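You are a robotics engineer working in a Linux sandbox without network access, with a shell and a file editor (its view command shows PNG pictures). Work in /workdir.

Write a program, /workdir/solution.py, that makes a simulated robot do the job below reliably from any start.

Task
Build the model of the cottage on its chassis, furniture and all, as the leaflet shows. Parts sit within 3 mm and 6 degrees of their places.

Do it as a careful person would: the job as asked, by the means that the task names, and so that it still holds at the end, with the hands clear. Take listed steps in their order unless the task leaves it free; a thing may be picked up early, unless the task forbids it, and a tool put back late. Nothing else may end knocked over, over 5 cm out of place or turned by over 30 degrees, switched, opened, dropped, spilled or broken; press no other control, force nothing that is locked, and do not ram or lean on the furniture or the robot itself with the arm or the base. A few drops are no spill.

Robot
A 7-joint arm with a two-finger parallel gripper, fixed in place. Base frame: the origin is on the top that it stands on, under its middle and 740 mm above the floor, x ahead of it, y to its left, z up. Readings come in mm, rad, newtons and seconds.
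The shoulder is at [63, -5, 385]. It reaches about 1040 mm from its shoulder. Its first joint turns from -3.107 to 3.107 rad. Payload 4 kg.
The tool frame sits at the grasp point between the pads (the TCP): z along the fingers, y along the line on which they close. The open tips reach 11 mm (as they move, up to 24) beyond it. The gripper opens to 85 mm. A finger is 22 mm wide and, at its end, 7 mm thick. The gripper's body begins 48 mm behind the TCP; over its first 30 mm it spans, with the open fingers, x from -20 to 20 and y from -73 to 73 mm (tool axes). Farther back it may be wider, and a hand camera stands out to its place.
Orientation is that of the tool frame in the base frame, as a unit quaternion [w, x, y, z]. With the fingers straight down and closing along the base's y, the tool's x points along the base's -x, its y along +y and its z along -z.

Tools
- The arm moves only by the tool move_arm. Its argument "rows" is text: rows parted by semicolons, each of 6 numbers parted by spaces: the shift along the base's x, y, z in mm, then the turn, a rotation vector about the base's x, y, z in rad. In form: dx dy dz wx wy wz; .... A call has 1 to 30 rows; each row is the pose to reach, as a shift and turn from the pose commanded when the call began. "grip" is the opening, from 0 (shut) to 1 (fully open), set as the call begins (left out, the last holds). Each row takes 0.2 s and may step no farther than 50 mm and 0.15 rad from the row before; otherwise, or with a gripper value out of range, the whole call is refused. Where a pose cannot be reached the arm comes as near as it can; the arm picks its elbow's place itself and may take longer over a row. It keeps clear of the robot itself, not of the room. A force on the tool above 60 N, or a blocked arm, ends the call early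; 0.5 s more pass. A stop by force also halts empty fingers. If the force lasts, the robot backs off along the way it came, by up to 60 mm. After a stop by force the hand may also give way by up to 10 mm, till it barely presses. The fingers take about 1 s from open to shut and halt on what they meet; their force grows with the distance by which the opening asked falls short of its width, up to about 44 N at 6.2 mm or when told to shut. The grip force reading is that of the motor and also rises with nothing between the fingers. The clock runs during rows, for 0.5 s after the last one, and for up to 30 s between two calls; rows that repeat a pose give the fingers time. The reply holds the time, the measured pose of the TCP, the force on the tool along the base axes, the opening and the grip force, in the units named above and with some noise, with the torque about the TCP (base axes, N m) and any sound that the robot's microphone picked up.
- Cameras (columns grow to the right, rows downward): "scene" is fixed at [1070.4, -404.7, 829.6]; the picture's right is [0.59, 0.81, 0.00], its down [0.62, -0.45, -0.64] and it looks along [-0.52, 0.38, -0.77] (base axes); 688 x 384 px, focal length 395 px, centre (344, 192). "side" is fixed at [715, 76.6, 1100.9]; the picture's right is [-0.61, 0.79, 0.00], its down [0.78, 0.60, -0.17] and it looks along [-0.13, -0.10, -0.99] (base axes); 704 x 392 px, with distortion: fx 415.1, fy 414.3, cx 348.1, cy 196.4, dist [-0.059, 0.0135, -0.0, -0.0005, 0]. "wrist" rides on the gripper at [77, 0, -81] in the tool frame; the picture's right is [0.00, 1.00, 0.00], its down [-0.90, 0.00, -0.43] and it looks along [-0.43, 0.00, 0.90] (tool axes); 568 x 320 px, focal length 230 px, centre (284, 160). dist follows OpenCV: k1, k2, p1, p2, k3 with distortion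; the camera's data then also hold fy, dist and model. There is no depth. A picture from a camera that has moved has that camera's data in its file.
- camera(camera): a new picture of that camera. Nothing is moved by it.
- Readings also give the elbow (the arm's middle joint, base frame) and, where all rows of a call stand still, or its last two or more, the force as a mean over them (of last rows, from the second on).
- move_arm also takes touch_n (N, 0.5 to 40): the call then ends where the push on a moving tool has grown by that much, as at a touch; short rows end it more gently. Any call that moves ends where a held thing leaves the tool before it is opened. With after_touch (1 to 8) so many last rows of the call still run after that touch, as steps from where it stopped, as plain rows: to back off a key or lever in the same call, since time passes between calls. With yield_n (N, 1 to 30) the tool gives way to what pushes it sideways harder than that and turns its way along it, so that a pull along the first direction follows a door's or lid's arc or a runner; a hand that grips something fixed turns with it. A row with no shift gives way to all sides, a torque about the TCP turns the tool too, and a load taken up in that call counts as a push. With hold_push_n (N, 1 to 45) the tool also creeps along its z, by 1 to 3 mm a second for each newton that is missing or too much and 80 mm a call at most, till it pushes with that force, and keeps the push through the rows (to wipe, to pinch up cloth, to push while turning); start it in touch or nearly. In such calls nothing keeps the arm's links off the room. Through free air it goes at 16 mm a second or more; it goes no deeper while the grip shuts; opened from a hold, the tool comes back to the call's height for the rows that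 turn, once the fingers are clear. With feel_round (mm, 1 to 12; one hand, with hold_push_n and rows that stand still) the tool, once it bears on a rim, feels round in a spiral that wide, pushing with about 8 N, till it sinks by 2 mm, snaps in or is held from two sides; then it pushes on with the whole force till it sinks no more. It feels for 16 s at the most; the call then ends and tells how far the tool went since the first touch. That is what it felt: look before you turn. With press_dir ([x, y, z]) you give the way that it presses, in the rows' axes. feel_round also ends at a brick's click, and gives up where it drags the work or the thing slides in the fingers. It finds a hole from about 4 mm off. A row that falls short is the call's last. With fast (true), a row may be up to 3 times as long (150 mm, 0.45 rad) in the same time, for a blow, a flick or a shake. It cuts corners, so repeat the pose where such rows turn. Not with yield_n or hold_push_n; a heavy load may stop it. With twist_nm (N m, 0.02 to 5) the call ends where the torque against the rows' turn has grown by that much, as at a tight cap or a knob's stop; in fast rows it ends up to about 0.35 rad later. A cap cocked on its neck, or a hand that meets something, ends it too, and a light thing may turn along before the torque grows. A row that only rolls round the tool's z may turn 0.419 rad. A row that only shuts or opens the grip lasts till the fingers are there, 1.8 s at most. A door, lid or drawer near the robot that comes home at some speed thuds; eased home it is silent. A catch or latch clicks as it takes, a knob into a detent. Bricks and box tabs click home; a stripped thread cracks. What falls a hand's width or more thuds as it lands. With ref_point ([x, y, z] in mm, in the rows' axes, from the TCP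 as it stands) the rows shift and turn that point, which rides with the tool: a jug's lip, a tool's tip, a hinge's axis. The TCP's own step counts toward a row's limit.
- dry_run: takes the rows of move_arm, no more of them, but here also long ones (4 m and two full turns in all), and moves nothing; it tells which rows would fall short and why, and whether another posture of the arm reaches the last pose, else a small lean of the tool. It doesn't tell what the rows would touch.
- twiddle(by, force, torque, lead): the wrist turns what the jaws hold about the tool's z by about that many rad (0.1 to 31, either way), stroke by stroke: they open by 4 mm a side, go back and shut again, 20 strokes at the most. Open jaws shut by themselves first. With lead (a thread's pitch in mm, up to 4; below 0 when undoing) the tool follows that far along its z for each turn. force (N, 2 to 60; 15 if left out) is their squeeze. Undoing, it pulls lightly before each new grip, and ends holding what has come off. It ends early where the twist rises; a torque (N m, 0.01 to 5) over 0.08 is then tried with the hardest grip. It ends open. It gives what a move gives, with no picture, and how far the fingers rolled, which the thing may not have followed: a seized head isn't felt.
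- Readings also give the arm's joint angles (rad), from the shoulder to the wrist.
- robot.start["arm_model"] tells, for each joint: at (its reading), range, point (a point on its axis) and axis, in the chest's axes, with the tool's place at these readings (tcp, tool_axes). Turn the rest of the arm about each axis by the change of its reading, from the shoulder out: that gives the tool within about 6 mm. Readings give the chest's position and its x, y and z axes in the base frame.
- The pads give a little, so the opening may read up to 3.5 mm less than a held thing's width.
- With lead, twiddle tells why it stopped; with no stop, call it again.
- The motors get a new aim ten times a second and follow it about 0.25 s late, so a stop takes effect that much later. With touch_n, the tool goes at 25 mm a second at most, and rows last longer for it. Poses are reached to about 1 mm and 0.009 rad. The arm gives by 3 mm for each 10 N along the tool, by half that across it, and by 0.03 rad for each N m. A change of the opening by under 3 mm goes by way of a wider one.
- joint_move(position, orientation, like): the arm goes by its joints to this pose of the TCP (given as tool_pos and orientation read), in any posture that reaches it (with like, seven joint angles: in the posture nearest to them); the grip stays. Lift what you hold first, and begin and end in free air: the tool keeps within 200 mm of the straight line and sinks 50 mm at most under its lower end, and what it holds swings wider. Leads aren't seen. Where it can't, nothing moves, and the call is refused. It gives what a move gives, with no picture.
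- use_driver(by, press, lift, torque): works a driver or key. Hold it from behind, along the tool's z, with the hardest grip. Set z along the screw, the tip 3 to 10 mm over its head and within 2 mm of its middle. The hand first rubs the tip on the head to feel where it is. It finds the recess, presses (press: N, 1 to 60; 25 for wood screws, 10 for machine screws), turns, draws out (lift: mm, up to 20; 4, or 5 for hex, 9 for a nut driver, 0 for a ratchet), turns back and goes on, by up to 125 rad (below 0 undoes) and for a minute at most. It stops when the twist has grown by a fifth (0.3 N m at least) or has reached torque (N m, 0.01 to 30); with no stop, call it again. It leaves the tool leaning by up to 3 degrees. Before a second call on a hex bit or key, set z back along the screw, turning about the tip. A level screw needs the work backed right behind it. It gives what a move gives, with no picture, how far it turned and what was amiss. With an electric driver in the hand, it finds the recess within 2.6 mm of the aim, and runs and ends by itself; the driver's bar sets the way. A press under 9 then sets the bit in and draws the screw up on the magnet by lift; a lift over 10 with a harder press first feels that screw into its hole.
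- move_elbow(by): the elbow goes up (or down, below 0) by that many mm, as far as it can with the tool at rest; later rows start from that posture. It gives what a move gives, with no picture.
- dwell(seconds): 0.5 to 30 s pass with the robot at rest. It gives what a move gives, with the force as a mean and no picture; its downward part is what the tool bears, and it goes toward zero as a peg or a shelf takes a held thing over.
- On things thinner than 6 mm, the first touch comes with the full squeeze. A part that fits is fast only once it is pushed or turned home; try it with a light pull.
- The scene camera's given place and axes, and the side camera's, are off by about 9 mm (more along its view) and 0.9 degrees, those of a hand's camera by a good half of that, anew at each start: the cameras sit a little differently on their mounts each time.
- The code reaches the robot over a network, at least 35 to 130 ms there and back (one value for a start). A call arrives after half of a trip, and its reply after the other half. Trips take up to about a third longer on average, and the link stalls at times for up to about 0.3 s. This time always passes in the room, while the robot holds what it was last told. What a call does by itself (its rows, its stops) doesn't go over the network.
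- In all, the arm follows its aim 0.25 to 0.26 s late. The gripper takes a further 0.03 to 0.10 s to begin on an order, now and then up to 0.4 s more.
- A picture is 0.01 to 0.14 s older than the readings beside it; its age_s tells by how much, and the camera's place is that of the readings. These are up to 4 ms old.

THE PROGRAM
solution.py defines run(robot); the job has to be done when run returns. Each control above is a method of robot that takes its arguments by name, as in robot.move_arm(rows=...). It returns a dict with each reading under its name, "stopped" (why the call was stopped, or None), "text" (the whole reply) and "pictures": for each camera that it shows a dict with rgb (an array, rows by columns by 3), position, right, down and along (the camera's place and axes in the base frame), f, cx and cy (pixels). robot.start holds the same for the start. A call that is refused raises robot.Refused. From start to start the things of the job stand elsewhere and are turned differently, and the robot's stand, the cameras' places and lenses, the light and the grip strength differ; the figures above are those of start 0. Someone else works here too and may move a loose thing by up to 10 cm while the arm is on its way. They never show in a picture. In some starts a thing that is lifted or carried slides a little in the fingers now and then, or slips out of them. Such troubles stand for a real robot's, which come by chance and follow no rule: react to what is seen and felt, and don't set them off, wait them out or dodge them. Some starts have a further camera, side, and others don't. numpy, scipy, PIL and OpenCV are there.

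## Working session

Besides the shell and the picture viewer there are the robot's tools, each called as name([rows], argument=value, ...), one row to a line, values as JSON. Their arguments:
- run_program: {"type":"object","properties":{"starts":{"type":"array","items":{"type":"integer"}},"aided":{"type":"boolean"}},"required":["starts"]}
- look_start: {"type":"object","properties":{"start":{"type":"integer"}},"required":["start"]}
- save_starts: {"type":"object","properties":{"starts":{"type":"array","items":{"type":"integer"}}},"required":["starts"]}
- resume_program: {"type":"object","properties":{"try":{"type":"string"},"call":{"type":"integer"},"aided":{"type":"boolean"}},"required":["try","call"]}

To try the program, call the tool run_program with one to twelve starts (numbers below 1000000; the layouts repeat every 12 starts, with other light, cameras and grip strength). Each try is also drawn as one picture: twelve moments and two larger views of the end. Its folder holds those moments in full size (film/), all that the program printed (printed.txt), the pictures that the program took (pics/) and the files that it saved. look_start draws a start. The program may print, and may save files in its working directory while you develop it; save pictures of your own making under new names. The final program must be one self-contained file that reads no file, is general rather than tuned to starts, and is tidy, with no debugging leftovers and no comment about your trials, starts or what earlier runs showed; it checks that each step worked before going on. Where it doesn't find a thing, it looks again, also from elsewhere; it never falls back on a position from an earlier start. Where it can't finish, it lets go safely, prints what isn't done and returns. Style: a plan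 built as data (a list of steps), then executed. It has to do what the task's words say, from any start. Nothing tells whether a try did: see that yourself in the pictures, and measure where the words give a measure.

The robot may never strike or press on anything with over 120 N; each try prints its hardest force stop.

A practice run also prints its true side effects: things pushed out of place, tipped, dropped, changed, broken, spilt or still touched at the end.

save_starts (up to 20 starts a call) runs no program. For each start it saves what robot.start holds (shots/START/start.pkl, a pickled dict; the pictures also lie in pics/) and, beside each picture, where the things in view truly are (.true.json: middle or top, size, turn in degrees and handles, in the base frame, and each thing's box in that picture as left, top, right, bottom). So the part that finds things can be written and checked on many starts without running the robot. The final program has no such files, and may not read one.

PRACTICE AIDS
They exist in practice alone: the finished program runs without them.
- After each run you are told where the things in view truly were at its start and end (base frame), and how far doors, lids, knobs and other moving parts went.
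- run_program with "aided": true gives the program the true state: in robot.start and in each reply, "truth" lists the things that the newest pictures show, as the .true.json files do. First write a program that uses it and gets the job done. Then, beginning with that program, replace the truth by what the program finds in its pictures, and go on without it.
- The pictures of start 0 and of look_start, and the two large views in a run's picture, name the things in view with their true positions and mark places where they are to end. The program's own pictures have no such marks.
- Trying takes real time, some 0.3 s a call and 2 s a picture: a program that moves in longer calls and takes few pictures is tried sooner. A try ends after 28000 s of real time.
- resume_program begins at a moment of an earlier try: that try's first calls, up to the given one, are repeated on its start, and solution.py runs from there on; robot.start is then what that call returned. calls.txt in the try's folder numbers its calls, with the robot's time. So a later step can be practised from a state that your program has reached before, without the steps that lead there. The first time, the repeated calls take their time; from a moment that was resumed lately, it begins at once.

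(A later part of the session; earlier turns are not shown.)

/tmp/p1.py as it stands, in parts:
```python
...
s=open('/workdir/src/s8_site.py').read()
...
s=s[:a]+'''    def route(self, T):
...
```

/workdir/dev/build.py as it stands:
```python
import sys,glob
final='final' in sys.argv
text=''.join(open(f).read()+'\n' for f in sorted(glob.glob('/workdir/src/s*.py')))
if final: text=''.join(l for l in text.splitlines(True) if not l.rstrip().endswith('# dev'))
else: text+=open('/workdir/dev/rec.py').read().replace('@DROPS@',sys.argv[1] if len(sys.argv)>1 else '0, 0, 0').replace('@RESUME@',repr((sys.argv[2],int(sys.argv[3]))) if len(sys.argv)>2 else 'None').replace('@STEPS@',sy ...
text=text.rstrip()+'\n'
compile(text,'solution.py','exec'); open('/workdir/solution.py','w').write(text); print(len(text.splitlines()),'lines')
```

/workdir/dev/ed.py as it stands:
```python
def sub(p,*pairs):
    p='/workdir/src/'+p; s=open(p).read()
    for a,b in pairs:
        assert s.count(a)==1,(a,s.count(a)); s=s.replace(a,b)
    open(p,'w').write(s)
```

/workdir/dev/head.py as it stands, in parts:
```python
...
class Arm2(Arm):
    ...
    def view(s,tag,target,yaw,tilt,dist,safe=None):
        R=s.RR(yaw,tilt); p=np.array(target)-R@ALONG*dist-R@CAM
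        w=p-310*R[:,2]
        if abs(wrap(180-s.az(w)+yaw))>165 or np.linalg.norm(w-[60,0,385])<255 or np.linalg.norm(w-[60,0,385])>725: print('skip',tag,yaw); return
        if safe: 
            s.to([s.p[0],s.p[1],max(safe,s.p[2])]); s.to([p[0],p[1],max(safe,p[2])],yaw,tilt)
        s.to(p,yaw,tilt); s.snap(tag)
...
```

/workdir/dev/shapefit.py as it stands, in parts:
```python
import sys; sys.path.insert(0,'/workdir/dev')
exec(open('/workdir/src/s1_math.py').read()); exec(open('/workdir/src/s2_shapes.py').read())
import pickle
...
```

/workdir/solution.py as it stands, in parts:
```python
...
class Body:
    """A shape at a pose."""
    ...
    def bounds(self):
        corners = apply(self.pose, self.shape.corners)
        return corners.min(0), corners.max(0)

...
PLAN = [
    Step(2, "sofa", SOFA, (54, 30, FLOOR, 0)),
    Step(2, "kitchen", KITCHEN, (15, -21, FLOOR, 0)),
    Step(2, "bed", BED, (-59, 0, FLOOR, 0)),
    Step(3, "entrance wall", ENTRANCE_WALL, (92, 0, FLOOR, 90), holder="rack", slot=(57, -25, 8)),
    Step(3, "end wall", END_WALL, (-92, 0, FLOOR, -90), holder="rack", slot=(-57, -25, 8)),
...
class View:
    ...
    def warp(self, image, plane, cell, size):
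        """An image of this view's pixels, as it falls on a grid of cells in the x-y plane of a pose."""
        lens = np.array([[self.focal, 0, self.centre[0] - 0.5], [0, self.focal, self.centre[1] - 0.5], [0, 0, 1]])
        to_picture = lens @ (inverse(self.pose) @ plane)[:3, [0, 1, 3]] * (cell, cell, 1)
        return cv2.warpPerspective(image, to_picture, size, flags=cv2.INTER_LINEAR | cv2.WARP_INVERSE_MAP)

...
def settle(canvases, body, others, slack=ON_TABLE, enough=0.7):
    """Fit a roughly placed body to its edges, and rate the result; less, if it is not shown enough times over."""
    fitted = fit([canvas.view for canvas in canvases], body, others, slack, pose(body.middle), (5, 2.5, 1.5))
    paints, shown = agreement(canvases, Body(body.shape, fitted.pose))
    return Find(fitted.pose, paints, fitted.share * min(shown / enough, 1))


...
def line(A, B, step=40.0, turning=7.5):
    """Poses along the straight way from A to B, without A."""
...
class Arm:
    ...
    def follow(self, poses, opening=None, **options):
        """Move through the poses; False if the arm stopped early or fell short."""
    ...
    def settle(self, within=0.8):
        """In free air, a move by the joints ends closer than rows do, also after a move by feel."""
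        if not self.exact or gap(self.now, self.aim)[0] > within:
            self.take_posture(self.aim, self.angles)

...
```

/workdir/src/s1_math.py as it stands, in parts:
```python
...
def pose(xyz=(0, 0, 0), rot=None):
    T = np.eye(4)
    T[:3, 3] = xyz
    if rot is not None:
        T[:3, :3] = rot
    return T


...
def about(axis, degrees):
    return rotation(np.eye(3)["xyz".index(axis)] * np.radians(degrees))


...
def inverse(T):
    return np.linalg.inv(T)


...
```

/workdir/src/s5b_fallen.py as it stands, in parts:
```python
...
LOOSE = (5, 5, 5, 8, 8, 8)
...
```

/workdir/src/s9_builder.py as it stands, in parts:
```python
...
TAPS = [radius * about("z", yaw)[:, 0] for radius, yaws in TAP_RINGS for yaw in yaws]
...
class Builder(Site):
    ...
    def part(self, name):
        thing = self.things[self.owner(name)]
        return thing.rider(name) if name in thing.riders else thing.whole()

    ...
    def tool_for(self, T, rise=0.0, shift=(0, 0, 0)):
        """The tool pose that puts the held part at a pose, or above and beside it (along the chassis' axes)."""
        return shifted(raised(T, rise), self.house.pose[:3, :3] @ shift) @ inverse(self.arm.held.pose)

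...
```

```bash
cd /workdir && cat src/s6_arm.py; python - <<'E'
import ast,re,collections
src=open('/workdir/solution.py').read()
t=ast.parse(src)
names=collections.Counter(re.findall(r'\w+',src))
for n in ast.walk(t):
    if isinstance(n,(ast.FunctionDef,ast.ClassDef)) and names[n.name]<2: print('unused',n.name)
    if isinstance(n,ast.alias) and names[(n.asname or n.name).split('.')[0]]<2: print('unused import',n.name)
    if isinstance(n,ast.Name) and isinstance(n.ctx,ast.Store) and names[n.id]<2: print('unused var',n.id)
    if isinstance(n,ast.Attribute) and isinstance(n.ctx,ast.Store) and names[n.attr]<2: print('unused attr',n.attr)
print(max(map(len,src.splitlines())), sum(len(l)>130 for l in src.splitlines()))
print([l for l in src.splitlines() if '#' in l])
print(src.count('\n\n\n\n'))
E
```

```text
# ---------------------------------------------------------------- the arm

FULL_OPENING = 85.0
STRETCH = (256.0, 724.0)


def line(A, B, step=40.0, turning=7.5):
    """Poses along the straight way from A to B, without A."""
    mm, degrees = gap(A, B)
    count = int(np.ceil(max(mm / step, degrees / turning, 1)))
    turn = rotvec(B[:3, :3] @ A[:3, :3].T)
    return [pose(A[:3, 3] + (B[:3, 3] - A[:3, 3]) * t, rotation(turn * t) @ A[:3, :3])
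            for t in np.arange(1, count + 1) / count]


def through(*poses, step=40.0):
    return [T for A, B in zip(poses, poses[1:]) if max(gap(A, B)) > 1e-3 for T in line(A, B, step)]


class Arm:
    """The arm with its hand and camera; aim is the pose last commanded, held a body in the tool frame, and lost the
    pose at which a part last left the fingers."""

    def __init__(self, robot):
        self.robot, self.reply = robot, robot.start
        self.aim, self.exact = self.now, False
        self.held, self.held_width, self.lost = None, 0.0, None
        self.lens, self.out_of_bounds = Lens(MOUNT), []
        model = robot.start["arm_model"]
        joints = np.array(model["point"]) + robot.start["chest position"]
        self.shoulder = np.r_[joints[0, :2], joints[1, 2]]
        self.hand = np.linalg.norm(np.subtract(model["tcp"], model["point"][5]))
        self.upper, self.fore = [np.linalg.norm(joints[i + 2] - joints[i]) for i in (1, 3)]

    @property
    def now(self):
        w, x, y, z = self.reply["orientation"]
        return pose(self.reply["tool_pos"], Rotation.from_quat([x, y, z, w]).as_matrix())

    @property
    def opening(self):
        return float(self.reply["grip_width"])

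    @property
    def angles(self):
        return np.array(self.reply["joint angles"], float)

    @property
    def wrist_over(self):
        """Whether the wrist has come out of a lean upside down."""
        return bool(abs(self.angles[4]) > 1.8 and self.angles[5] < -0.2)

    @property
    def twisted(self):
        """Whether the wrist is upside down, or the shoulder has swung round to face backward."""
        (swivel, pitch), bearing = self.angles[:2], np.radians(self.polar(self.now)[0])
        return self.wrist_over or abs(swivel - bearing) > 1.7 and (pitch < -0.3 or abs(swivel) > 2.8)

    def polar(self, T):
        """A tool pose as the wrist's bearing and radius, the TCP's height, the lean (two angles) and the roll."""
        wrist = T[:3, 3] - self.hand * T[:3, 2] - self.shoulder
        bearing = np.degrees(np.arctan2(wrist[1], wrist[0]))
        R = about("z", -bearing) @ T[:3, :3]
        lean = unit(np.cross([0, 0, -1], R[:, 2])) * np.arccos(np.clip(-R[2, 2], -1, 1))
        roll = wrap(180 + yaw_of(rotation(-lean) @ R @ DOWN))
        return np.array([bearing, np.hypot(*wrist[:2]), T[2, 3], lean[0], lean[1], roll])

    def unpolar(self, values):
        """The tool pose for such values, drawn in or pushed out to where the wrist can be."""
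        bearing, radius, height, lean_x, lean_y, roll = values
        R = about("z", bearing) @ rotation([lean_x, lean_y, 0]) @ about("z", roll - 180) @ DOWN
        level = height - self.hand * R[2, 2] - self.shoulder[2]
        radius = np.clip(radius, *np.sqrt(np.maximum(np.square(STRETCH) - level ** 2, 150 ** 2)))
        return at_height(pose(self.shoulder + about("z", bearing)[:, 0] * radius + self.hand * R[:, 2], R), height)

    def reaches(self, T):
        """Whether the stretch of the arm and the place and bend of the wrist stay inside their bounds."""
        wrist = T[:3, 3] - self.hand * T[:3, 2] - self.shoulder
        stretch, radius = np.linalg.norm(wrist), np.hypot(*wrist[:2])
        if not STRETCH[0] < stretch < STRETCH[1] or any(
                zone.distance(np.array([wrist + self.shoulder]))[0] < 0 for zone in self.out_of_bounds):
            return False
        rise = np.arctan2(wrist[2], radius) - np.arccos((self.fore ** 2 + stretch ** 2 - self.upper ** 2)
                                                        / (2 * self.fore * stretch))
        forearm = np.r_[np.cos(rise) * wrist[:2] / radius, np.sin(rise)]
        bend = np.degrees(np.arccos(np.clip(forearm @ T[:3, 2], -1, 1)))
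        return bend < 110

    def swing(self, T, step=40.0):
        """Poses on the way from the aim to a tool pose that goes round the shoulder and keeps the last joint in range."""
        a, b = self.polar(self.aim), self.polar(T)
        if abs(a[5]) > 120 and self.angles[6] * np.sign(a[5]) < -2:
            a[5] -= 360 * np.sign(a[5])
        fine = [self.unpolar(a + (b - a) * t) for t in np.linspace(0, 1, 11)]
        mm, degrees = np.max([gap(P, Q) for P, Q in zip(fine, fine[1:])], axis=0) * 10
        count = int(np.ceil(max(mm / step, degrees / 7.5, 1)))
        return [self.unpolar(a + (b - a) * t) for t in np.arange(1, count) / count] + [T]

    def lifted(self, T, height):
        return T if T[2, 3] >= height else self.unpolar(self.polar(at_height(T, height)))

    def rows(self, poses):
        steps = [np.r_[T[:3, 3] - self.aim[:3, 3], rotvec(T[:3, :3] @ self.aim[:3, :3].T)] for T in poses]
        return ";".join(" ".join(f"{value:.5f}" for value in step) for step in steps)

    def note(self, reply):
        self.reply = reply
        if self.held and (abs(self.opening - self.held_width) > 3 or "left the tool" in (reply["stopped"] or "")):
            self.held, self.lost, self.aim, self.exact = None, self.now @ self.held.pose, self.now, False
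            raise Trouble("it slipped from the fingers")

    def follow(self, poses, opening=None, **options):
        """Move through the poses; False if the arm stopped early or fell short."""
        if opening is not None:
            options["grip"] = float(np.clip(opening / FULL_OPENING, 0, 1))
        poses = [T for A, B in zip([self.aim, *poses], poses) for T in line(A, B, 48, 8.4)]
        for first in range(0, len(poses), 28):
            batch = poses[first:first + 28]
            self.note(self.robot.move_arm(rows=self.rows(batch), **options))
            short = self.reply["stopped"] or "out of reach" in self.reply["text"]
            if short and not {"touch_n", "feel_round"} & set(options): trace("SHORT", self.reply["stopped"] or [l for l in self.reply["text"].split("\n") if "out of reach" in l])  # dev
            if short or "hold_push_n" in options:
                self.aim, self.exact = self.now, False
                return not short
            self.aim = batch[-1]
        return True

    def go(self, *poses, step=40.0, **options):
        """Move along straight lines and come to rest."""
        return self.follow(through(self.aim, *poses, step=step) + [poses[-1]] * 2, **options)

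    def set_fingers(self, opening):
        self.follow([self.aim], opening=opening)

    def take_posture(self, T, angles):
        """Go to a tool pose by the joints, in the posture nearest to these angles; False if that can't be done."""
        x, y, z, w = Rotation.from_matrix(T[:3, :3]).as_quat().tolist()
        try:
            self.note(self.robot.joint_move(position=T[:3, 3].tolist(), orientation=[w, x, y, z], like=angles.tolist()))
        except self.robot.Refused:
            import sys; trace("refused", str(sys.exc_info()[1])[:200])  # dev
            return False
        self.aim, self.exact = T, True
        return True

    def settle(self, within=0.8):
        """In free air, a move by the joints ends closer than rows do, also after a move by feel."""
        if not self.exact or gap(self.now, self.aim)[0] > within:
            self.take_posture(self.aim, self.angles)

    def raise_elbow(self):
        """Bring the elbow back up where a leaning tool has swung it aside."""
        if abs((self.reply["elbow"] - self.shoulder) @ about("z", self.polar(self.now)[0])[:, 1]) > 105:
            trace("elbow", (self.reply["elbow"] - self.shoulder) @ about("z", self.polar(self.now)[0])[:, 1])  # dev
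            self.note(self.robot.move_elbow(by=300))
            self.aim, self.exact = self.now, False

    def look(self):
        picture = self.robot.camera(camera="wrist")["pictures"]["wrist"]
        carrier = pose(self.reply["tool_pos"], camera_pose(picture)[:3, :3] @ MOUNT[:3, :3].T)
        return View(picture, self.lens, carrier, Body(fingers(round(self.opening)), carrier))

    def look_from_outside(self):
        picture = self.robot.camera(camera="scene")["pictures"]["scene"]
        return View(picture, Lens(camera_pose(picture)), np.eye(4), Body(hand(round(self.opening)), self.now))
141 4
['# ---------------------------------------------------------------- poses (4 x 4, mm)', '# ---------------------------------------------------------------- shapes: unions of convex solids', '# ---------------------------------------------------------------- the kit (origins: middle of the underside)', "# The print on the leaflet's page, as blots: middle, half width, half height, darkness.", '# ---------------------------------------------------------------- the hand (tool frame)', '# ---------------------------------------------------------------- pictures', '# ---------------------------------------------------------------- finding things by their paints and outlines', "# Middle and spread of each paint in (warmth, greenness, brightness): logarithms, relative to the deck's wood.", '# ---------------------------------------------------------------- finding a part that may lie any way up', '# ---------------------------------------------------------------- the arm', '# ---------------------------------------------------------------- what stands on the table, and ways to take it', '# ---------------------------------------------------------------- getting about and keeping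 track', '# ---------------------------------------------------------------- building']
1
```

```bash
cd /workdir && grep -n '.\{131,\}' solution.py; head -3 src/s1_math.py; tail -4 src/s1_math.py | cat -A | cut -c1-80; cat src/s7_plans.py
```

```text
942:                found, depth = [view.warp(image, pose(places[0, 0]), self.cell, (count, count)) for image in (edges, canvas.depth)]
1062:            twin = settle(near, Body(shape, find.pose @ centre @ pose(rot=about(axis, 180)) @ inverse(centre)), others, LOOSE, 1.8)
1636:        for height, lean, yaw in itertools.product(np.arange(part.bounds[0][2] + 2.5, part.bounds[1][2] - 2, 3), (0, 15), (0, 90, 180, 270)):
2104:        arm.follow(line(arm.aim, self.tool_for(stop, 14), 8) + line(self.tool_for(stop, 14), self.tool_for(stop, -4), 2), touch_n=4)
import collections
import contextlib
import copy
def unit(v):$
    return v / (np.linalg.norm(v, axis=-1, keepdims=True) + 1e-12)$
$
$

# ---------------------------------------------------------------- what stands on the table, and ways to take it

HOVER = 70.0
RISES = (15, 25, 35, 45, 60, 80, 105)
WIDEST = 79.0
MOST_LEAN = 70.0
DRAG, FINGER_FRICTION = 0.47, 0.58


@dataclass(eq=False)
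class Thing:
    """Something on the table, with the parts that stand in it (by name, as bodies in its frame)."""
    shape: Shape
    pose: np.ndarray
    symmetry: int = 1
    riders: dict = field(default_factory=dict)

    def rider(self, name):
        return Body(self.riders[name].shape, self.pose @ self.riders[name].pose)

    def pieces(self, *without):
        return [Body(self.shape, self.pose)] + [self.rider(name) for name in self.riders if name not in without]

    def whole(self):
        return Body(joined(self.shape, *self.riders.values()), self.pose)


class Table:
    """Where in an area the table is known to be: between the kit's bodies, and where the views show it bare."""
    CELL = 5.0

    def __init__(self, area, views, kit, others):
        self.frame = area.frame @ pose((area.xs[0], area.ys[0], 0))
        size = tuple(int((high - low) / self.CELL) for low, high in (area.xs, area.ys))
        bare = shown = np.zeros(size[::-1], np.float32)
        for view in views:
            free = np.float32(Canvas(view, CHASSIS, kit + others).free * (view.all_rays()[..., 2] < -0.4))
            bare = bare + view.warp(free * (likeness(view, ["table"])[0] > 0.02), self.frame, self.CELL, size)
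            shown = shown + view.warp(free, self.frame, self.CELL, size)
        known = np.uint8(cv2.blur(bare - 0.6 * shown, (3, 3)) > 0.1)
        cv2.fillConvexPoly(known, cv2.convexHull(np.int32(self.cells(np.vstack([body.cloud for body in kit])))), 2)
        hidden = ndimage.binary_closing(known, iterations=5) & (shown < 0.7)
        patches = ndimage.label(ndimage.binary_opening(known | hidden, iterations=3))[0]
        known = np.pad(patches == patches[known == 2].max(), 1)
        self.depth = (ndimage.distance_transform_edt(known) - ndimage.distance_transform_edt(~known)) * self.CELL

    def cells(self, points):
        return apply(inverse(self.frame), points)[..., :2] / self.CELL + 0.5

    def within(self, points):
        """How far points lie inside the known table (below 0: outside)."""
        return lookup(self.depth, self.cells(points) + 1) - self.CELL / 2


def backed(T, by):
    return shifted(T, -by * T[:3, 2])


def turned(T, degrees, centre):
    """The pose turned round the upright through a point."""
    return flat(*centre[:2], 0, degrees) @ pose((-centre[0], -centre[1], 0)) @ T


def twins(T, symmetry):
    """The poses in which a part looks as it does in this one."""
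    return [T @ flat(0, 0, 0, yaw) for yaw in range(0, 360, 360 // symmetry)]


def nearest_twin(T, symmetry, to):
    return min(twins(T, symmetry), key=lambda twin: gap(twin, to)[1])


def lean_of(tool):
    return np.degrees(np.arccos(np.clip(-tool[2, 2], -1, 1)))


@dataclass(eq=False)
class Hold:
    """A way to hold a part: the tool's pose in the part's frame, the width between the pads, how much wider they
    open for it, and the angle by which the closing fingers turn the part where it stands."""
    tool: np.ndarray
    width: float
    cost: float
    spare: float = 16.0
    skew: float = 0.0

    @property
    def wide(self):
        return int(min(self.width + self.spare + abs(self.skew), FULL_OPENING))

    @property
    def loose(self):
        return int(min(self.width + 6, FULL_OPENING))

    def aligned(self, part):
        return turned(part.pose, self.skew, part.middle) if self.skew else part.pose

    def grasp(self, part):
        return self.aligned(part) @ self.tool

    def centred(self, seen):
        """A part's pose in the tool frame, with only those departures from this hold that the pads allow."""
        off = seen @ self.tool
        return nudge(np.r_[off[:3, 3] * (1, 0, 1), rotvec(off) * (0, 1, 0)]) @ inverse(self.tool)


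def tool_axes(axis, flip, lean):
    """The tool's axes in a part's frame, with the pads closing along one of the part's axes."""
    closing = {"x": about("z", 90), "y": np.eye(3), "z": about("x", 90)}[axis]
    return closing @ about("z", flip) @ about("y", lean) @ DOWN


@functools.lru_cache(maxsize=None)
def holds(kind):
    """The holds with which a part can be set into its place."""
    found = []
    for grip, flip, lean in itertools.product(kind.grips, (0, 180), range(-60, 61, 5)):
        R = tool_axes(grip.axis, flip, lean)
        tips = np.array([grip.x, grip.y, grip.tips + 11 * abs(np.sin(np.radians(lean)))]) + 8 * R[:, 2] * (1, 1, 0)
        found += [Hold(twin @ pose(tips - R[:, 2] * tip_reach(grip.width), R), grip.width, grip.cost)
                  for twin in twins(np.eye(4), 4)[:1 + (kind.symmetry == 4)]]
    return found


def pinches(kind):
    """Points round which the pads may meet opposite faces of a part, each with the axis and the width."""
    yield from ((np.array([grip.x, grip.y, grip.tips + 8]), grip.axis, grip.width) for grip in kind.grips)
    thin = np.ptp(kind.shape.corners[:, 1]) < 7
    for corners in [kind.shape.corners] + [solid.corners for solid in kind.shape.solids] * bool(thin):
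        size, middle = np.ptp(corners, axis=0), (corners.min(0) + corners.max(0)) / 2
        ticks = [np.linspace(10 - span / 2, span / 2 - 10, 3 + 2 * (span > 100)) if span > 22 else [0] for span in size]
        for k in np.flatnonzero((size <= WIDEST) & (size > (0 if corners is kind.shape.corners else 25))):
            for shift in itertools.product(*[[0] if i == k else along for i, along in enumerate(ticks)]):
                yield middle + shift, "xyz"[k], size[k]


@functools.lru_cache(maxsize=None)
def odd_holds(kind):
    """Holds from all round, for a part that has fallen over."""
    pad = np.array([(x, 0, z) for x in np.arange(-10, 11, 2.0) for z in np.arange(-23, 0, 2.0)])
    part, found = Body(kind.shape, np.eye(4)), []
    for (point, axis, width), lean, bite in itertools.product(pinches(kind), range(0, 360, 15), (8, 2, -1, -4, -8)):
        R = tool_axes(axis, 0, lean)
        for aside in (0, 7, -7) if axis == "x" and width > 25 else (0,):
            tips = pose(point + R[:, 2] * bite + R[:, 0] * aside, R)
            tool = backed(tips, tip_reach(width))
            touch = np.all([kind.shape.distance(apply(tips, pad + (0, side * (width / 2 - 2.1), 0))) < 0
                            for side in (1, -1)], axis=0)
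            if touch.sum() >= 5 and part.clearance(Body(fingers(int(width) + 5), tool)) > 0.5:
                lever = np.linalg.norm(np.cross(apply(tips, pad[touch].mean(0)) - kind.shape.middle, R[:, 1]))
                cost = 10 + lever / 4 + 150 / touch.sum() + max(width - 72, 0)
                found += [Hold(tool @ flat(0, 0, 0, flip), width, cost, spare=11) for flip in (0, 180)]
    return found


@dataclass(eq=False)
class Rest:
    """A pose in which a part can be stood, the quarter turns it takes to right it, and whether it needs a slot for that."""
    pose: np.ndarray
    rank: int
    wobbly: bool


def rests(shape):
    size = shape.high - shape.low
    for k, degrees in ((0, 0), (0, 90), (0, -90), (1, 90), (1, -90)):
        R = about("xy"[k], degrees)
        corners = (shape.corners - shape.middle) @ R.T
        feet = corners[corners[:, 2] < corners[:, 2].min() + 0.5, :2]
        if not degrees or min(*feet.max(0), *-feet.min(0)) > 2:
            yield Rest(pose((0, 0, -corners[:, 2].min()) - R @ shape.middle, R),
                       bool(degrees) + bool(degrees and size[k] > WIDEST), np.ptp(corners[:, 2]) > 20 * size.min())


@dataclass(eq=False)
class Carry:
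    """How a part gets on from where it lies: the hold, the shifts that lift it free, and its end pose; that is its
    "place", a stop on the "table", or a stop on end in the "slot" of its place."""
    hold: Hold
    lift: list
    goal: np.ndarray
    to: str


@dataclass(eq=False)
class Shove:
    """How the shut fingers slide a part: from where, by what shift, and whether they bear on its top to do so."""
    start: np.ndarray
    shift: np.ndarray
    bearing: bool


class Planner:
    """Finds carries for a part among the other bodies: to one of its goal poses, or first to a stop.
    It keeps away from the misses, tool poses in which the fingers have failed to get hold."""

    def __init__(self, arm, kind, part, goals, bodies, table, misses=()):
        self.arm, self.kind, self.part, self.goals = arm, kind, part, goals
        self.bodies, self.table, self.misses = bodies, table, misses
        self.rests = list(rests(kind.shape))
        for name in ("room_to_take", "room_to_leave", "way_out", "stops", "leads_on"):
            setattr(self, name, functools.lru_cache(maxsize=None)(getattr(self, name)))

    def plan(self):
        return self.direct(self.part, 32) or self.relay() or self.direct(self.part, np.inf)

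    def room_to_take(self, part, hold):
        """The hand's clearance on its way to a hold; 0 where it has too little, or does not reach."""
        grasp, least = hold.grasp(part), np.inf
        missed = any(max(gap(nearest_twin(grasp, 2, miss), miss)) < 12 for miss in self.misses)
        if missed or not (self.arm.reaches(grasp) and self.arm.reaches(backed(grasp, HOVER))):
            return 0
        for by, bodies in ((0, []), (0, [part]), (0, self.bodies), (25, [part, *self.bodies]), (HOVER, self.bodies)):
            least = min(least, room([Body(hand(hold.wide), backed(grasp, by))], bodies))
            if least < 1.8:
                return 0
        return least * (room([Body(hand(int(hold.width)), grasp)], self.bodies) > 0.5)

    def room_to_leave(self, end, hold):
        """The hand's clearance where it lets go of a part and backs off; 0 where it has too little."""
        release, least = end.pose @ hold.tool, np.inf
        if not all(map(self.arm.reaches, (release, raised(release, 45), raised(release, 90), backed(release, HOVER)))):
            return 0
        for T in (release, raised(release, 30), backed(release, 30), backed(release, HOVER)):
            least = min(least, room([Body(hand(hold.loose), T)], self.bodies))
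            if least < 1.5:
                return 0
        return least

    def way_out(self, part, hold):
        """The shifts that lead the held part up from among its neighbours, stepping aside where need be, or None."""
        needs = [min(3, part.clearance(body) - 1) for body in self.bodies]
        queue, seen = [(0, [(0, 0, 0)])], set()
        while queue and len(seen) < 150:
            effort, way = heapq.heappop(queue)
            x, y, level = way[-1]
            if way[-1] in seen:
                continue
            seen.add(way[-1])
            moved = Body(part.shape, shifted(hold.aligned(part), (x, y, RISES[level])))
            tool = moved.pose @ hold.tool
            if ((level > 4 or self.arm.reaches(tool)) and room([Body(hand(int(hold.width)), tool)], self.bodies) > 2
                    and all(moved.clearance(body) > (3 if x or y else need) for body, need in zip(self.bodies, needs))):
                if level == len(RISES) - 1:
                    last = next(k for k, place in enumerate(way) if place[:2] == (x, y))
                    return [np.array([x, y, RISES[level]]) for x, y, level in way[:last + 1]]
                heapq.heappush(queue, (effort - 1, way + [(x, y, level + 1)]))
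                for dx, dy in ((15, 0), (-15, 0), (0, 15), (0, -15)) if level <= 4 else ():
                    heapq.heappush(queue, (effort + 1, way + [(x + dx, y + dy, level)]))
        return None

    def strain(self, part, hold, end):
        """What a carry costs for its tight places and for the turning of the wrist; inf where it is not open."""
        least = self.room_to_leave(end, hold)
        least = least and min(least, self.room_to_take(part, hold))
        if not least or self.way_out(part, hold) is None:
            return np.inf
        rolls = np.array([self.arm.polar(T)[5] for T in (self.arm.aim, hold.grasp(part), end.pose @ hold.tool)])
        return (3 * max(6 - least, 0) + 0.2 * np.linalg.norm(self.way_out(part, hold)[-1][:2])
                + 0.004 * np.abs(np.diff(rolls)).sum() + 0.3 * (np.abs(rolls[1:]) - 160).clip(0).sum())

    def offers(self, part, some_holds, some_rests):
        """Pairs of a hold and a rest to end in, each with its price for the hold, the rank and the leans; cheapest first."""
        found = []
        for hold in some_holds:
            first = lean_of(hold.grasp(part))
            for rest in some_rests if first <= MOST_LEAN else ():
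                if (last := lean_of(rest.pose @ hold.tool)) <= MOST_LEAN:
                    found.append((60 * rest.rank + hold.cost + 0.2 * (first + last), hold, rest))
        return sorted(found, key=lambda offer: offer[0])

    def direct(self, part, limit):
        """The cheapest carry straight to a goal, or None if there is none under the limit."""
        best = None
        for price, hold, _ in self.offers(part, holds(self.kind), self.rests[:1]):
            for goal in self.goals:
                if price < limit and (cost := price + self.strain(part, hold, goal)) < limit:
                    limit, best = cost, Carry(hold, self.way_out(part, hold), goal.pose, "place")
        return best

    def stops(self, rest):
        """The part in one of its rests, turned all ways, on the roomiest spots of the table or else along its slot."""
        shape, spots = self.kind.shape, self.arm.shoulder * (1, 1, 0) + lattice(725, 25)
        if rest.wobbly:
            found = [Body(shape, T @ rest.pose) for x in (0, 24, -24) for T in twins(self.goals[0].pose @ flat(x, 0), 2)]
            return [stop for stop in found if room([stop], self.bodies) > -1]
        inside = self.table.within(spots)
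        free = np.min([body.distance(spots + (0, 0, z)) for body in self.bodies for z in (8, 80)], axis=0)
        merit = (np.minimum(free, 80) + np.minimum(inside, 50) - 0.05 * np.linalg.norm(spots - self.part.middle, axis=1)
                 - 0.1 * np.abs(np.linalg.norm((spots - self.arm.shoulder)[:, :2], axis=1) - 520))
        merit[(inside < 5) | (free < 15)] = -np.inf
        found = []
        for _ in range(8):
            spot = spots[merit.argmax()]
            merit[np.linalg.norm(spots - spot, axis=1) < 55] = -np.inf
            for yaw in range(0, 360, 30):
                stop = Body(shape, flat(*spot[:2], 0, yaw_of(self.goals[0].pose) + yaw) @ rest.pose)
                if self.table.within(stop.cloud).min() > -15 and all(stop.clearance(body) > 12 for body in self.bodies):
                    found.append(stop)
        return found

    def exposure(self, stop):
        """What a stop costs for being so near the table's edge that the part could topple over it."""
        return max(0.75 * stop.bounds[1][2] - self.table.within(stop.middle), 0)

    def turnings(self, part, below):
        """The holds that can be had on a part, each with a rest under some rank in which it can set the part down."""
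        options = [*holds(self.kind), *(odd_holds(self.kind) if part.pose[2, 2] < 0.99 else ())]
        if part.pose[2, 2] > 0.99 and part.bounds[0][2] < 2:
            options += [replace(hold, skew=skew, cost=hold.cost + 0.6 * abs(skew))
                        for hold in options for skew in (12, -12, 24, -24)]
        for _, hold, rest in self.offers(part, options, [rest for rest in self.rests if rest.rank < below]):
            if room([Body(hand(hold.loose), rest.pose @ hold.tool)], []) > 1.5 and self.room_to_take(part, hold):
                yield hold, rest

    def leads_on(self, stop, rank):
        """Whether the part can be brought on from a stop: to a goal, or to a more upright rest."""
        return bool(next(self.turnings(stop, rank), None) if rank else self.direct(stop, 32))

    def relay(self):
        """A carry to the most upright stop that leads on, or None."""
        part, tries = self.part, collections.Counter()
        for hold, rest in self.turnings(part, 1 if part.pose[2, 2] > 0.99 else 3):
            tries[rest] += 1
            stops = self.stops(rest) if tries[rest] <= (80 if rest.wobbly else 8) else []
            costs = [self.strain(part, hold, stop) + self.exposure(stop) for stop in stops]
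            for cost, stop in sorted(zip(costs, stops), key=lambda item: item[0])[:12]:
                if cost < np.inf and self.leads_on(stop, rest.rank):
                    return Carry(hold, self.way_out(part, hold), stop.pose, "slot" if rest.wobbly else "table")
        return None

    def stop_for(self, hold):
        """A pose on the table for the part that is in the hand, as upright as may be and best one that leads on, or None."""
        stops = [(rest.rank, len(self.arm.swing(stop.pose @ hold.tool)) + self.exposure(stop), stop)
                 for rest in self.rests if not rest.wobbly and lean_of(rest.pose @ hold.tool) <= MOST_LEAN + 5
                 for stop in self.stops(rest) if self.room_to_leave(stop, hold)]
        stops.sort(key=lambda item: item[:2])
        return next(itertools.chain((stop.pose for rank, _, stop in stops[:24] if self.leads_on(stop, rank)),
                                    (stop.pose for _, _, stop in stops)), None)

    def openness(self, part):
        """How free the space would be round and over a part, from 0 to 2, if it came to lie on what is under its middle."""
        level = ground(part.middle + lattice(12, 24), self.bodies).min()
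        patch = part.cloud[::4] * (1, 1, 0) + (0, 0, level)
        return sum(np.min([body.distance(patch + (0, 0, rise)) for body in self.bodies], axis=0).clip(0, rise).mean() / rise
                   for rise in (20, 55))

    def slides(self, way):
        """The shifts by which the part can slide along a way, if need be uphill, each with the openness there."""
        part, rise, found = self.part, 2.0, []
        needs = [min(2, part.clearance(body) - 1) for body in self.bodies]
        least = [min(self.table.within(part.middle), 25), min(self.table.within(part.cloud).min(), 0) - 20]
        for far in range(5, 201, 5):
            moved = (Body(part.shape, shifted(part.pose, far * way + (0, 0, rise + more))) for more in (0, 1.5, 3))
            moved = next((it for it in moved if all(it.clearance(body) > need for body, need in zip(self.bodies, needs))), None)
            if not moved or self.table.within(moved.middle) < least[0] - 6 or self.table.within(moved.cloud).min() < least[1]:
                break
            rise = moved.middle[2] - part.middle[2]
            if far % 20 == 0:
                found.append((self.openness(moved) - far / 1000, far * way + (0, 0, rise - 2)))
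        return sorted(found, key=lambda slide: -slide[0])

    def sweeps(self, start, shift, least):
        """Whether the shut fingers reach a pose, and have room to come down there and go on by a shift."""
        way = [backed(start, HOVER), backed(start, 25), start, *line(start, shifted(start, shift), 15)]
        return (all(self.arm.reaches(T) and abs(self.arm.polar(T)[5]) < 165 for T in (way[0], way[2], way[-1]))
                and all(room([Body(hand(0), T)], self.bodies) > least for T in way[::-1]))

    def draw_for(self, shift):
        """A shove in which the shut fingers bear on the part and draw it along, where they would not slip, or None."""
        part, eye = self.part, self.part.middle + (0, 0, 2000)
        rays = unit(part.middle + lattice(part.shape.radius, part.shape.radius / 12) - eye)
        depth, face = part.shape.cast(part.local(eye), rays @ part.pose[:3, :3])
        normals = part.shape.normals.reshape(-1, 3)[face] @ part.pose[:3, :3].T
        firm = (face >= 0) & (normals @ unit((0, 0, 1) - DRAG * unit(shift * (1, 1, 0))) > np.cos(np.arctan(FINGER_FRICTION)))
        tops = eye + rays[firm] * depth[firm, None]
        tops = tops[np.argsort(np.linalg.norm((tops - part.middle - 5 * unit(shift))[:, :2], axis=1))]
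        tops = tops[np.geomspace(1, len(tops), 6).astype(int) - 1] if len(tops) > 20 else []
        yaws = yaw_of(self.goals[0].pose) + np.arange(0, 360, 30)
        stances = [("y", 0, 0), ("y", 12, 10), ("y", 25, 10), ("y", 0, 8), ("x", 12, 0), ("y", -12, -10), ("y", -25, -10),
                   ("x", -22, 8), ("y", 38, 10)]
        for top, (axis, lean, aside), yaw in itertools.product(tops, stances, yaws):
            R = about("z", yaw) @ about(axis, lean) @ DOWN
            press = pose(top, R) @ pose((aside, 5 * np.sign(R[2, 1].round(2)), -tip_reach(0)))
            if self.sweeps(press, shift, 3):
                return Shove(press, shift, True)
        return None

    def push_for(self, shift):
        """A shove in which the shut fingers come down behind the part and push it along, or None."""
        part, way = self.part, unit(shift * (1, 1, 0))
        behind = np.arange(part.shape.radius + 20, 0, -1.5)
        for height, lean, yaw in itertools.product(np.arange(part.bounds[0][2] + 2.5, part.bounds[1][2] - 2, 3), (0, 15), (0, 90, 180, 270)):
            R = about("z", np.degrees(np.arctan2(way[1], way[0])) + yaw) @ about("y", lean) @ DOWN
            tips = pose(np.r_[part.middle[:2], height + 11 * abs(R[2, 0])], R) @ pose((0, 0, -tip_reach(0)))
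            gaps = np.array([part.clearance(Body(fingers(0), shifted(tips, -by * way))) for by in behind])
            if gaps.min() < -2.4:
                start = shifted(tips, -behind[max(np.argmax(gaps < 3.5) - 1, 0)] * way)
                if self.sweeps(start, shift * (1, 1, 0) + 4 * way, 1.6):
                    return Shove(start, shift * (1, 1, 0) + 4 * way, False)
        return None

    def shove(self):
        """A shove that brings the part into the open, if it can be to where it offers a hold; None if there is none."""
        headings = [flat(*self.part.middle[:2], 0, yaw_of(self.goals[0].pose) + yaw) for yaw in range(0, 360, 8)]
        ways = [T[:3, 0] for T in headings if all(max(gap(T, miss)) > 20 for miss in self.misses)]
        slides = sorted([slide for way in ways for slide in self.slides(way)[:3]], key=lambda slide: -slide[0])
        second_best = None
        for _, shift in slides[:40]:
            offers_hold = next(self.turnings(Body(self.part.shape, shifted(self.part.pose, shift)), 3), None)
            if (offers_hold or not second_best) and (shove := self.draw_for(shift) or self.push_for(shift)):
                if offers_hold:
                    return shove
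                second_best = shove
        return second_best
```

```bash
cd /workdir && grep -n "twin = settle" -B3 -A3 src/s5b_fallen.py && python - <<'E'
exec(open('/workdir/dev/ed.py').read())
sub('s1_math.py',('import collections\n','"""Builds the cottage on its chassis: PLAN lists the parts in the leaflet\'s order, and a Builder works it off."""\n\nimport collections\n'))
p='/workdir/src/s1_math.py'; s=open(p).read().rstrip()+'\n'; open(p,'w').write(s)
sub('s5b_fallen.py',('''                found, depth = [view.warp(image, pose(places[0, 0]), self.cell, (count, count)) for image in (edges, canvas.depth)]
''','''                found, depth = [view.warp(image, pose(places[0, 0]), self.cell, (count, count))
                                for image in (edges, canvas.depth)]
'''),('''            twin = settle(near, Body(shape, find.pose @ centre @ pose(rot=about(axis, 180)) @ inverse(centre)), others, LOOSE, 1.8)
''','''            flipped = find.pose @ centre @ pose(rot=about(axis, 180)) @ inverse(centre)
            twin = settle(near, Body(shape, flipped), others, LOOSE, 1.8)
'''))
sub('s7_plans.py',('''        for height, lean, yaw in itertools.product(np.arange(part.bounds[0][2] + 2.5, part.bounds[1][2] - 2, 3), (0, 15), (0, 90, 180, 270)):
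''','''        heights = np.arange(part.bounds[0][2] + 2.5, part.bounds[1][2] - 2, 3)
        for height, lean, yaw in itertools.product(heights, (0, 15), (0, 90, 180, 270)):
'''))
sub('s9_builder.py',('''        arm.follow(line(arm.aim, self.tool_for(stop, 14), 8) + line(self.tool_for(stop, 14), self.tool_for(stop, -4), 2), touch_n=4)
''','''        near = self.tool_for(stop, 14)
        arm.follow(line(arm.aim, near, 8) + line(near, self.tool_for(stop, -4), 2), touch_n=4)
'''))
E
python dev/build.py final && cp -r src bak/src_1345 && cp solution.py bak/final_1345.py && python -c "
import importlib.util as u; s=u.spec_from_file_location('s','/workdir/solution.py'); m=u.module_from_spec(s); import sys; sys.modules['s']=m; s.loader.exec_module(m); print(len(m.TAPS), m.TAPS[:3])"; rm -rf __pycache__
```

```text
174-    for find in sorted(finds, key=lambda find: -find.score)[:1]:
175-        near = best_views(canvases, Body(shape, find.pose), 4, 5)
176-        for axis, centre in itertools.product("xyz", (pose(shape.middle), pose(shape.middle + (0, 0, TAB / 2)))):
177:            twin = settle(near, Body(shape, find.pose @ centre @ pose(rot=about(axis, 180)) @ inverse(centre)), others, LOOSE, 1.8)
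178-            finds += [replace(twin, doubt=find.doubt)] * bool(vacant(Body(shape, twin.pose), others, 3.5))
179-    return sorted(finds, key=lambda find: -find.score)
180-
2323 lines
26 [array([0., 0., 0.]), array([1.2, 0. , 0. ]), array([0.6       , 1.03923048, 0.        ])]
```

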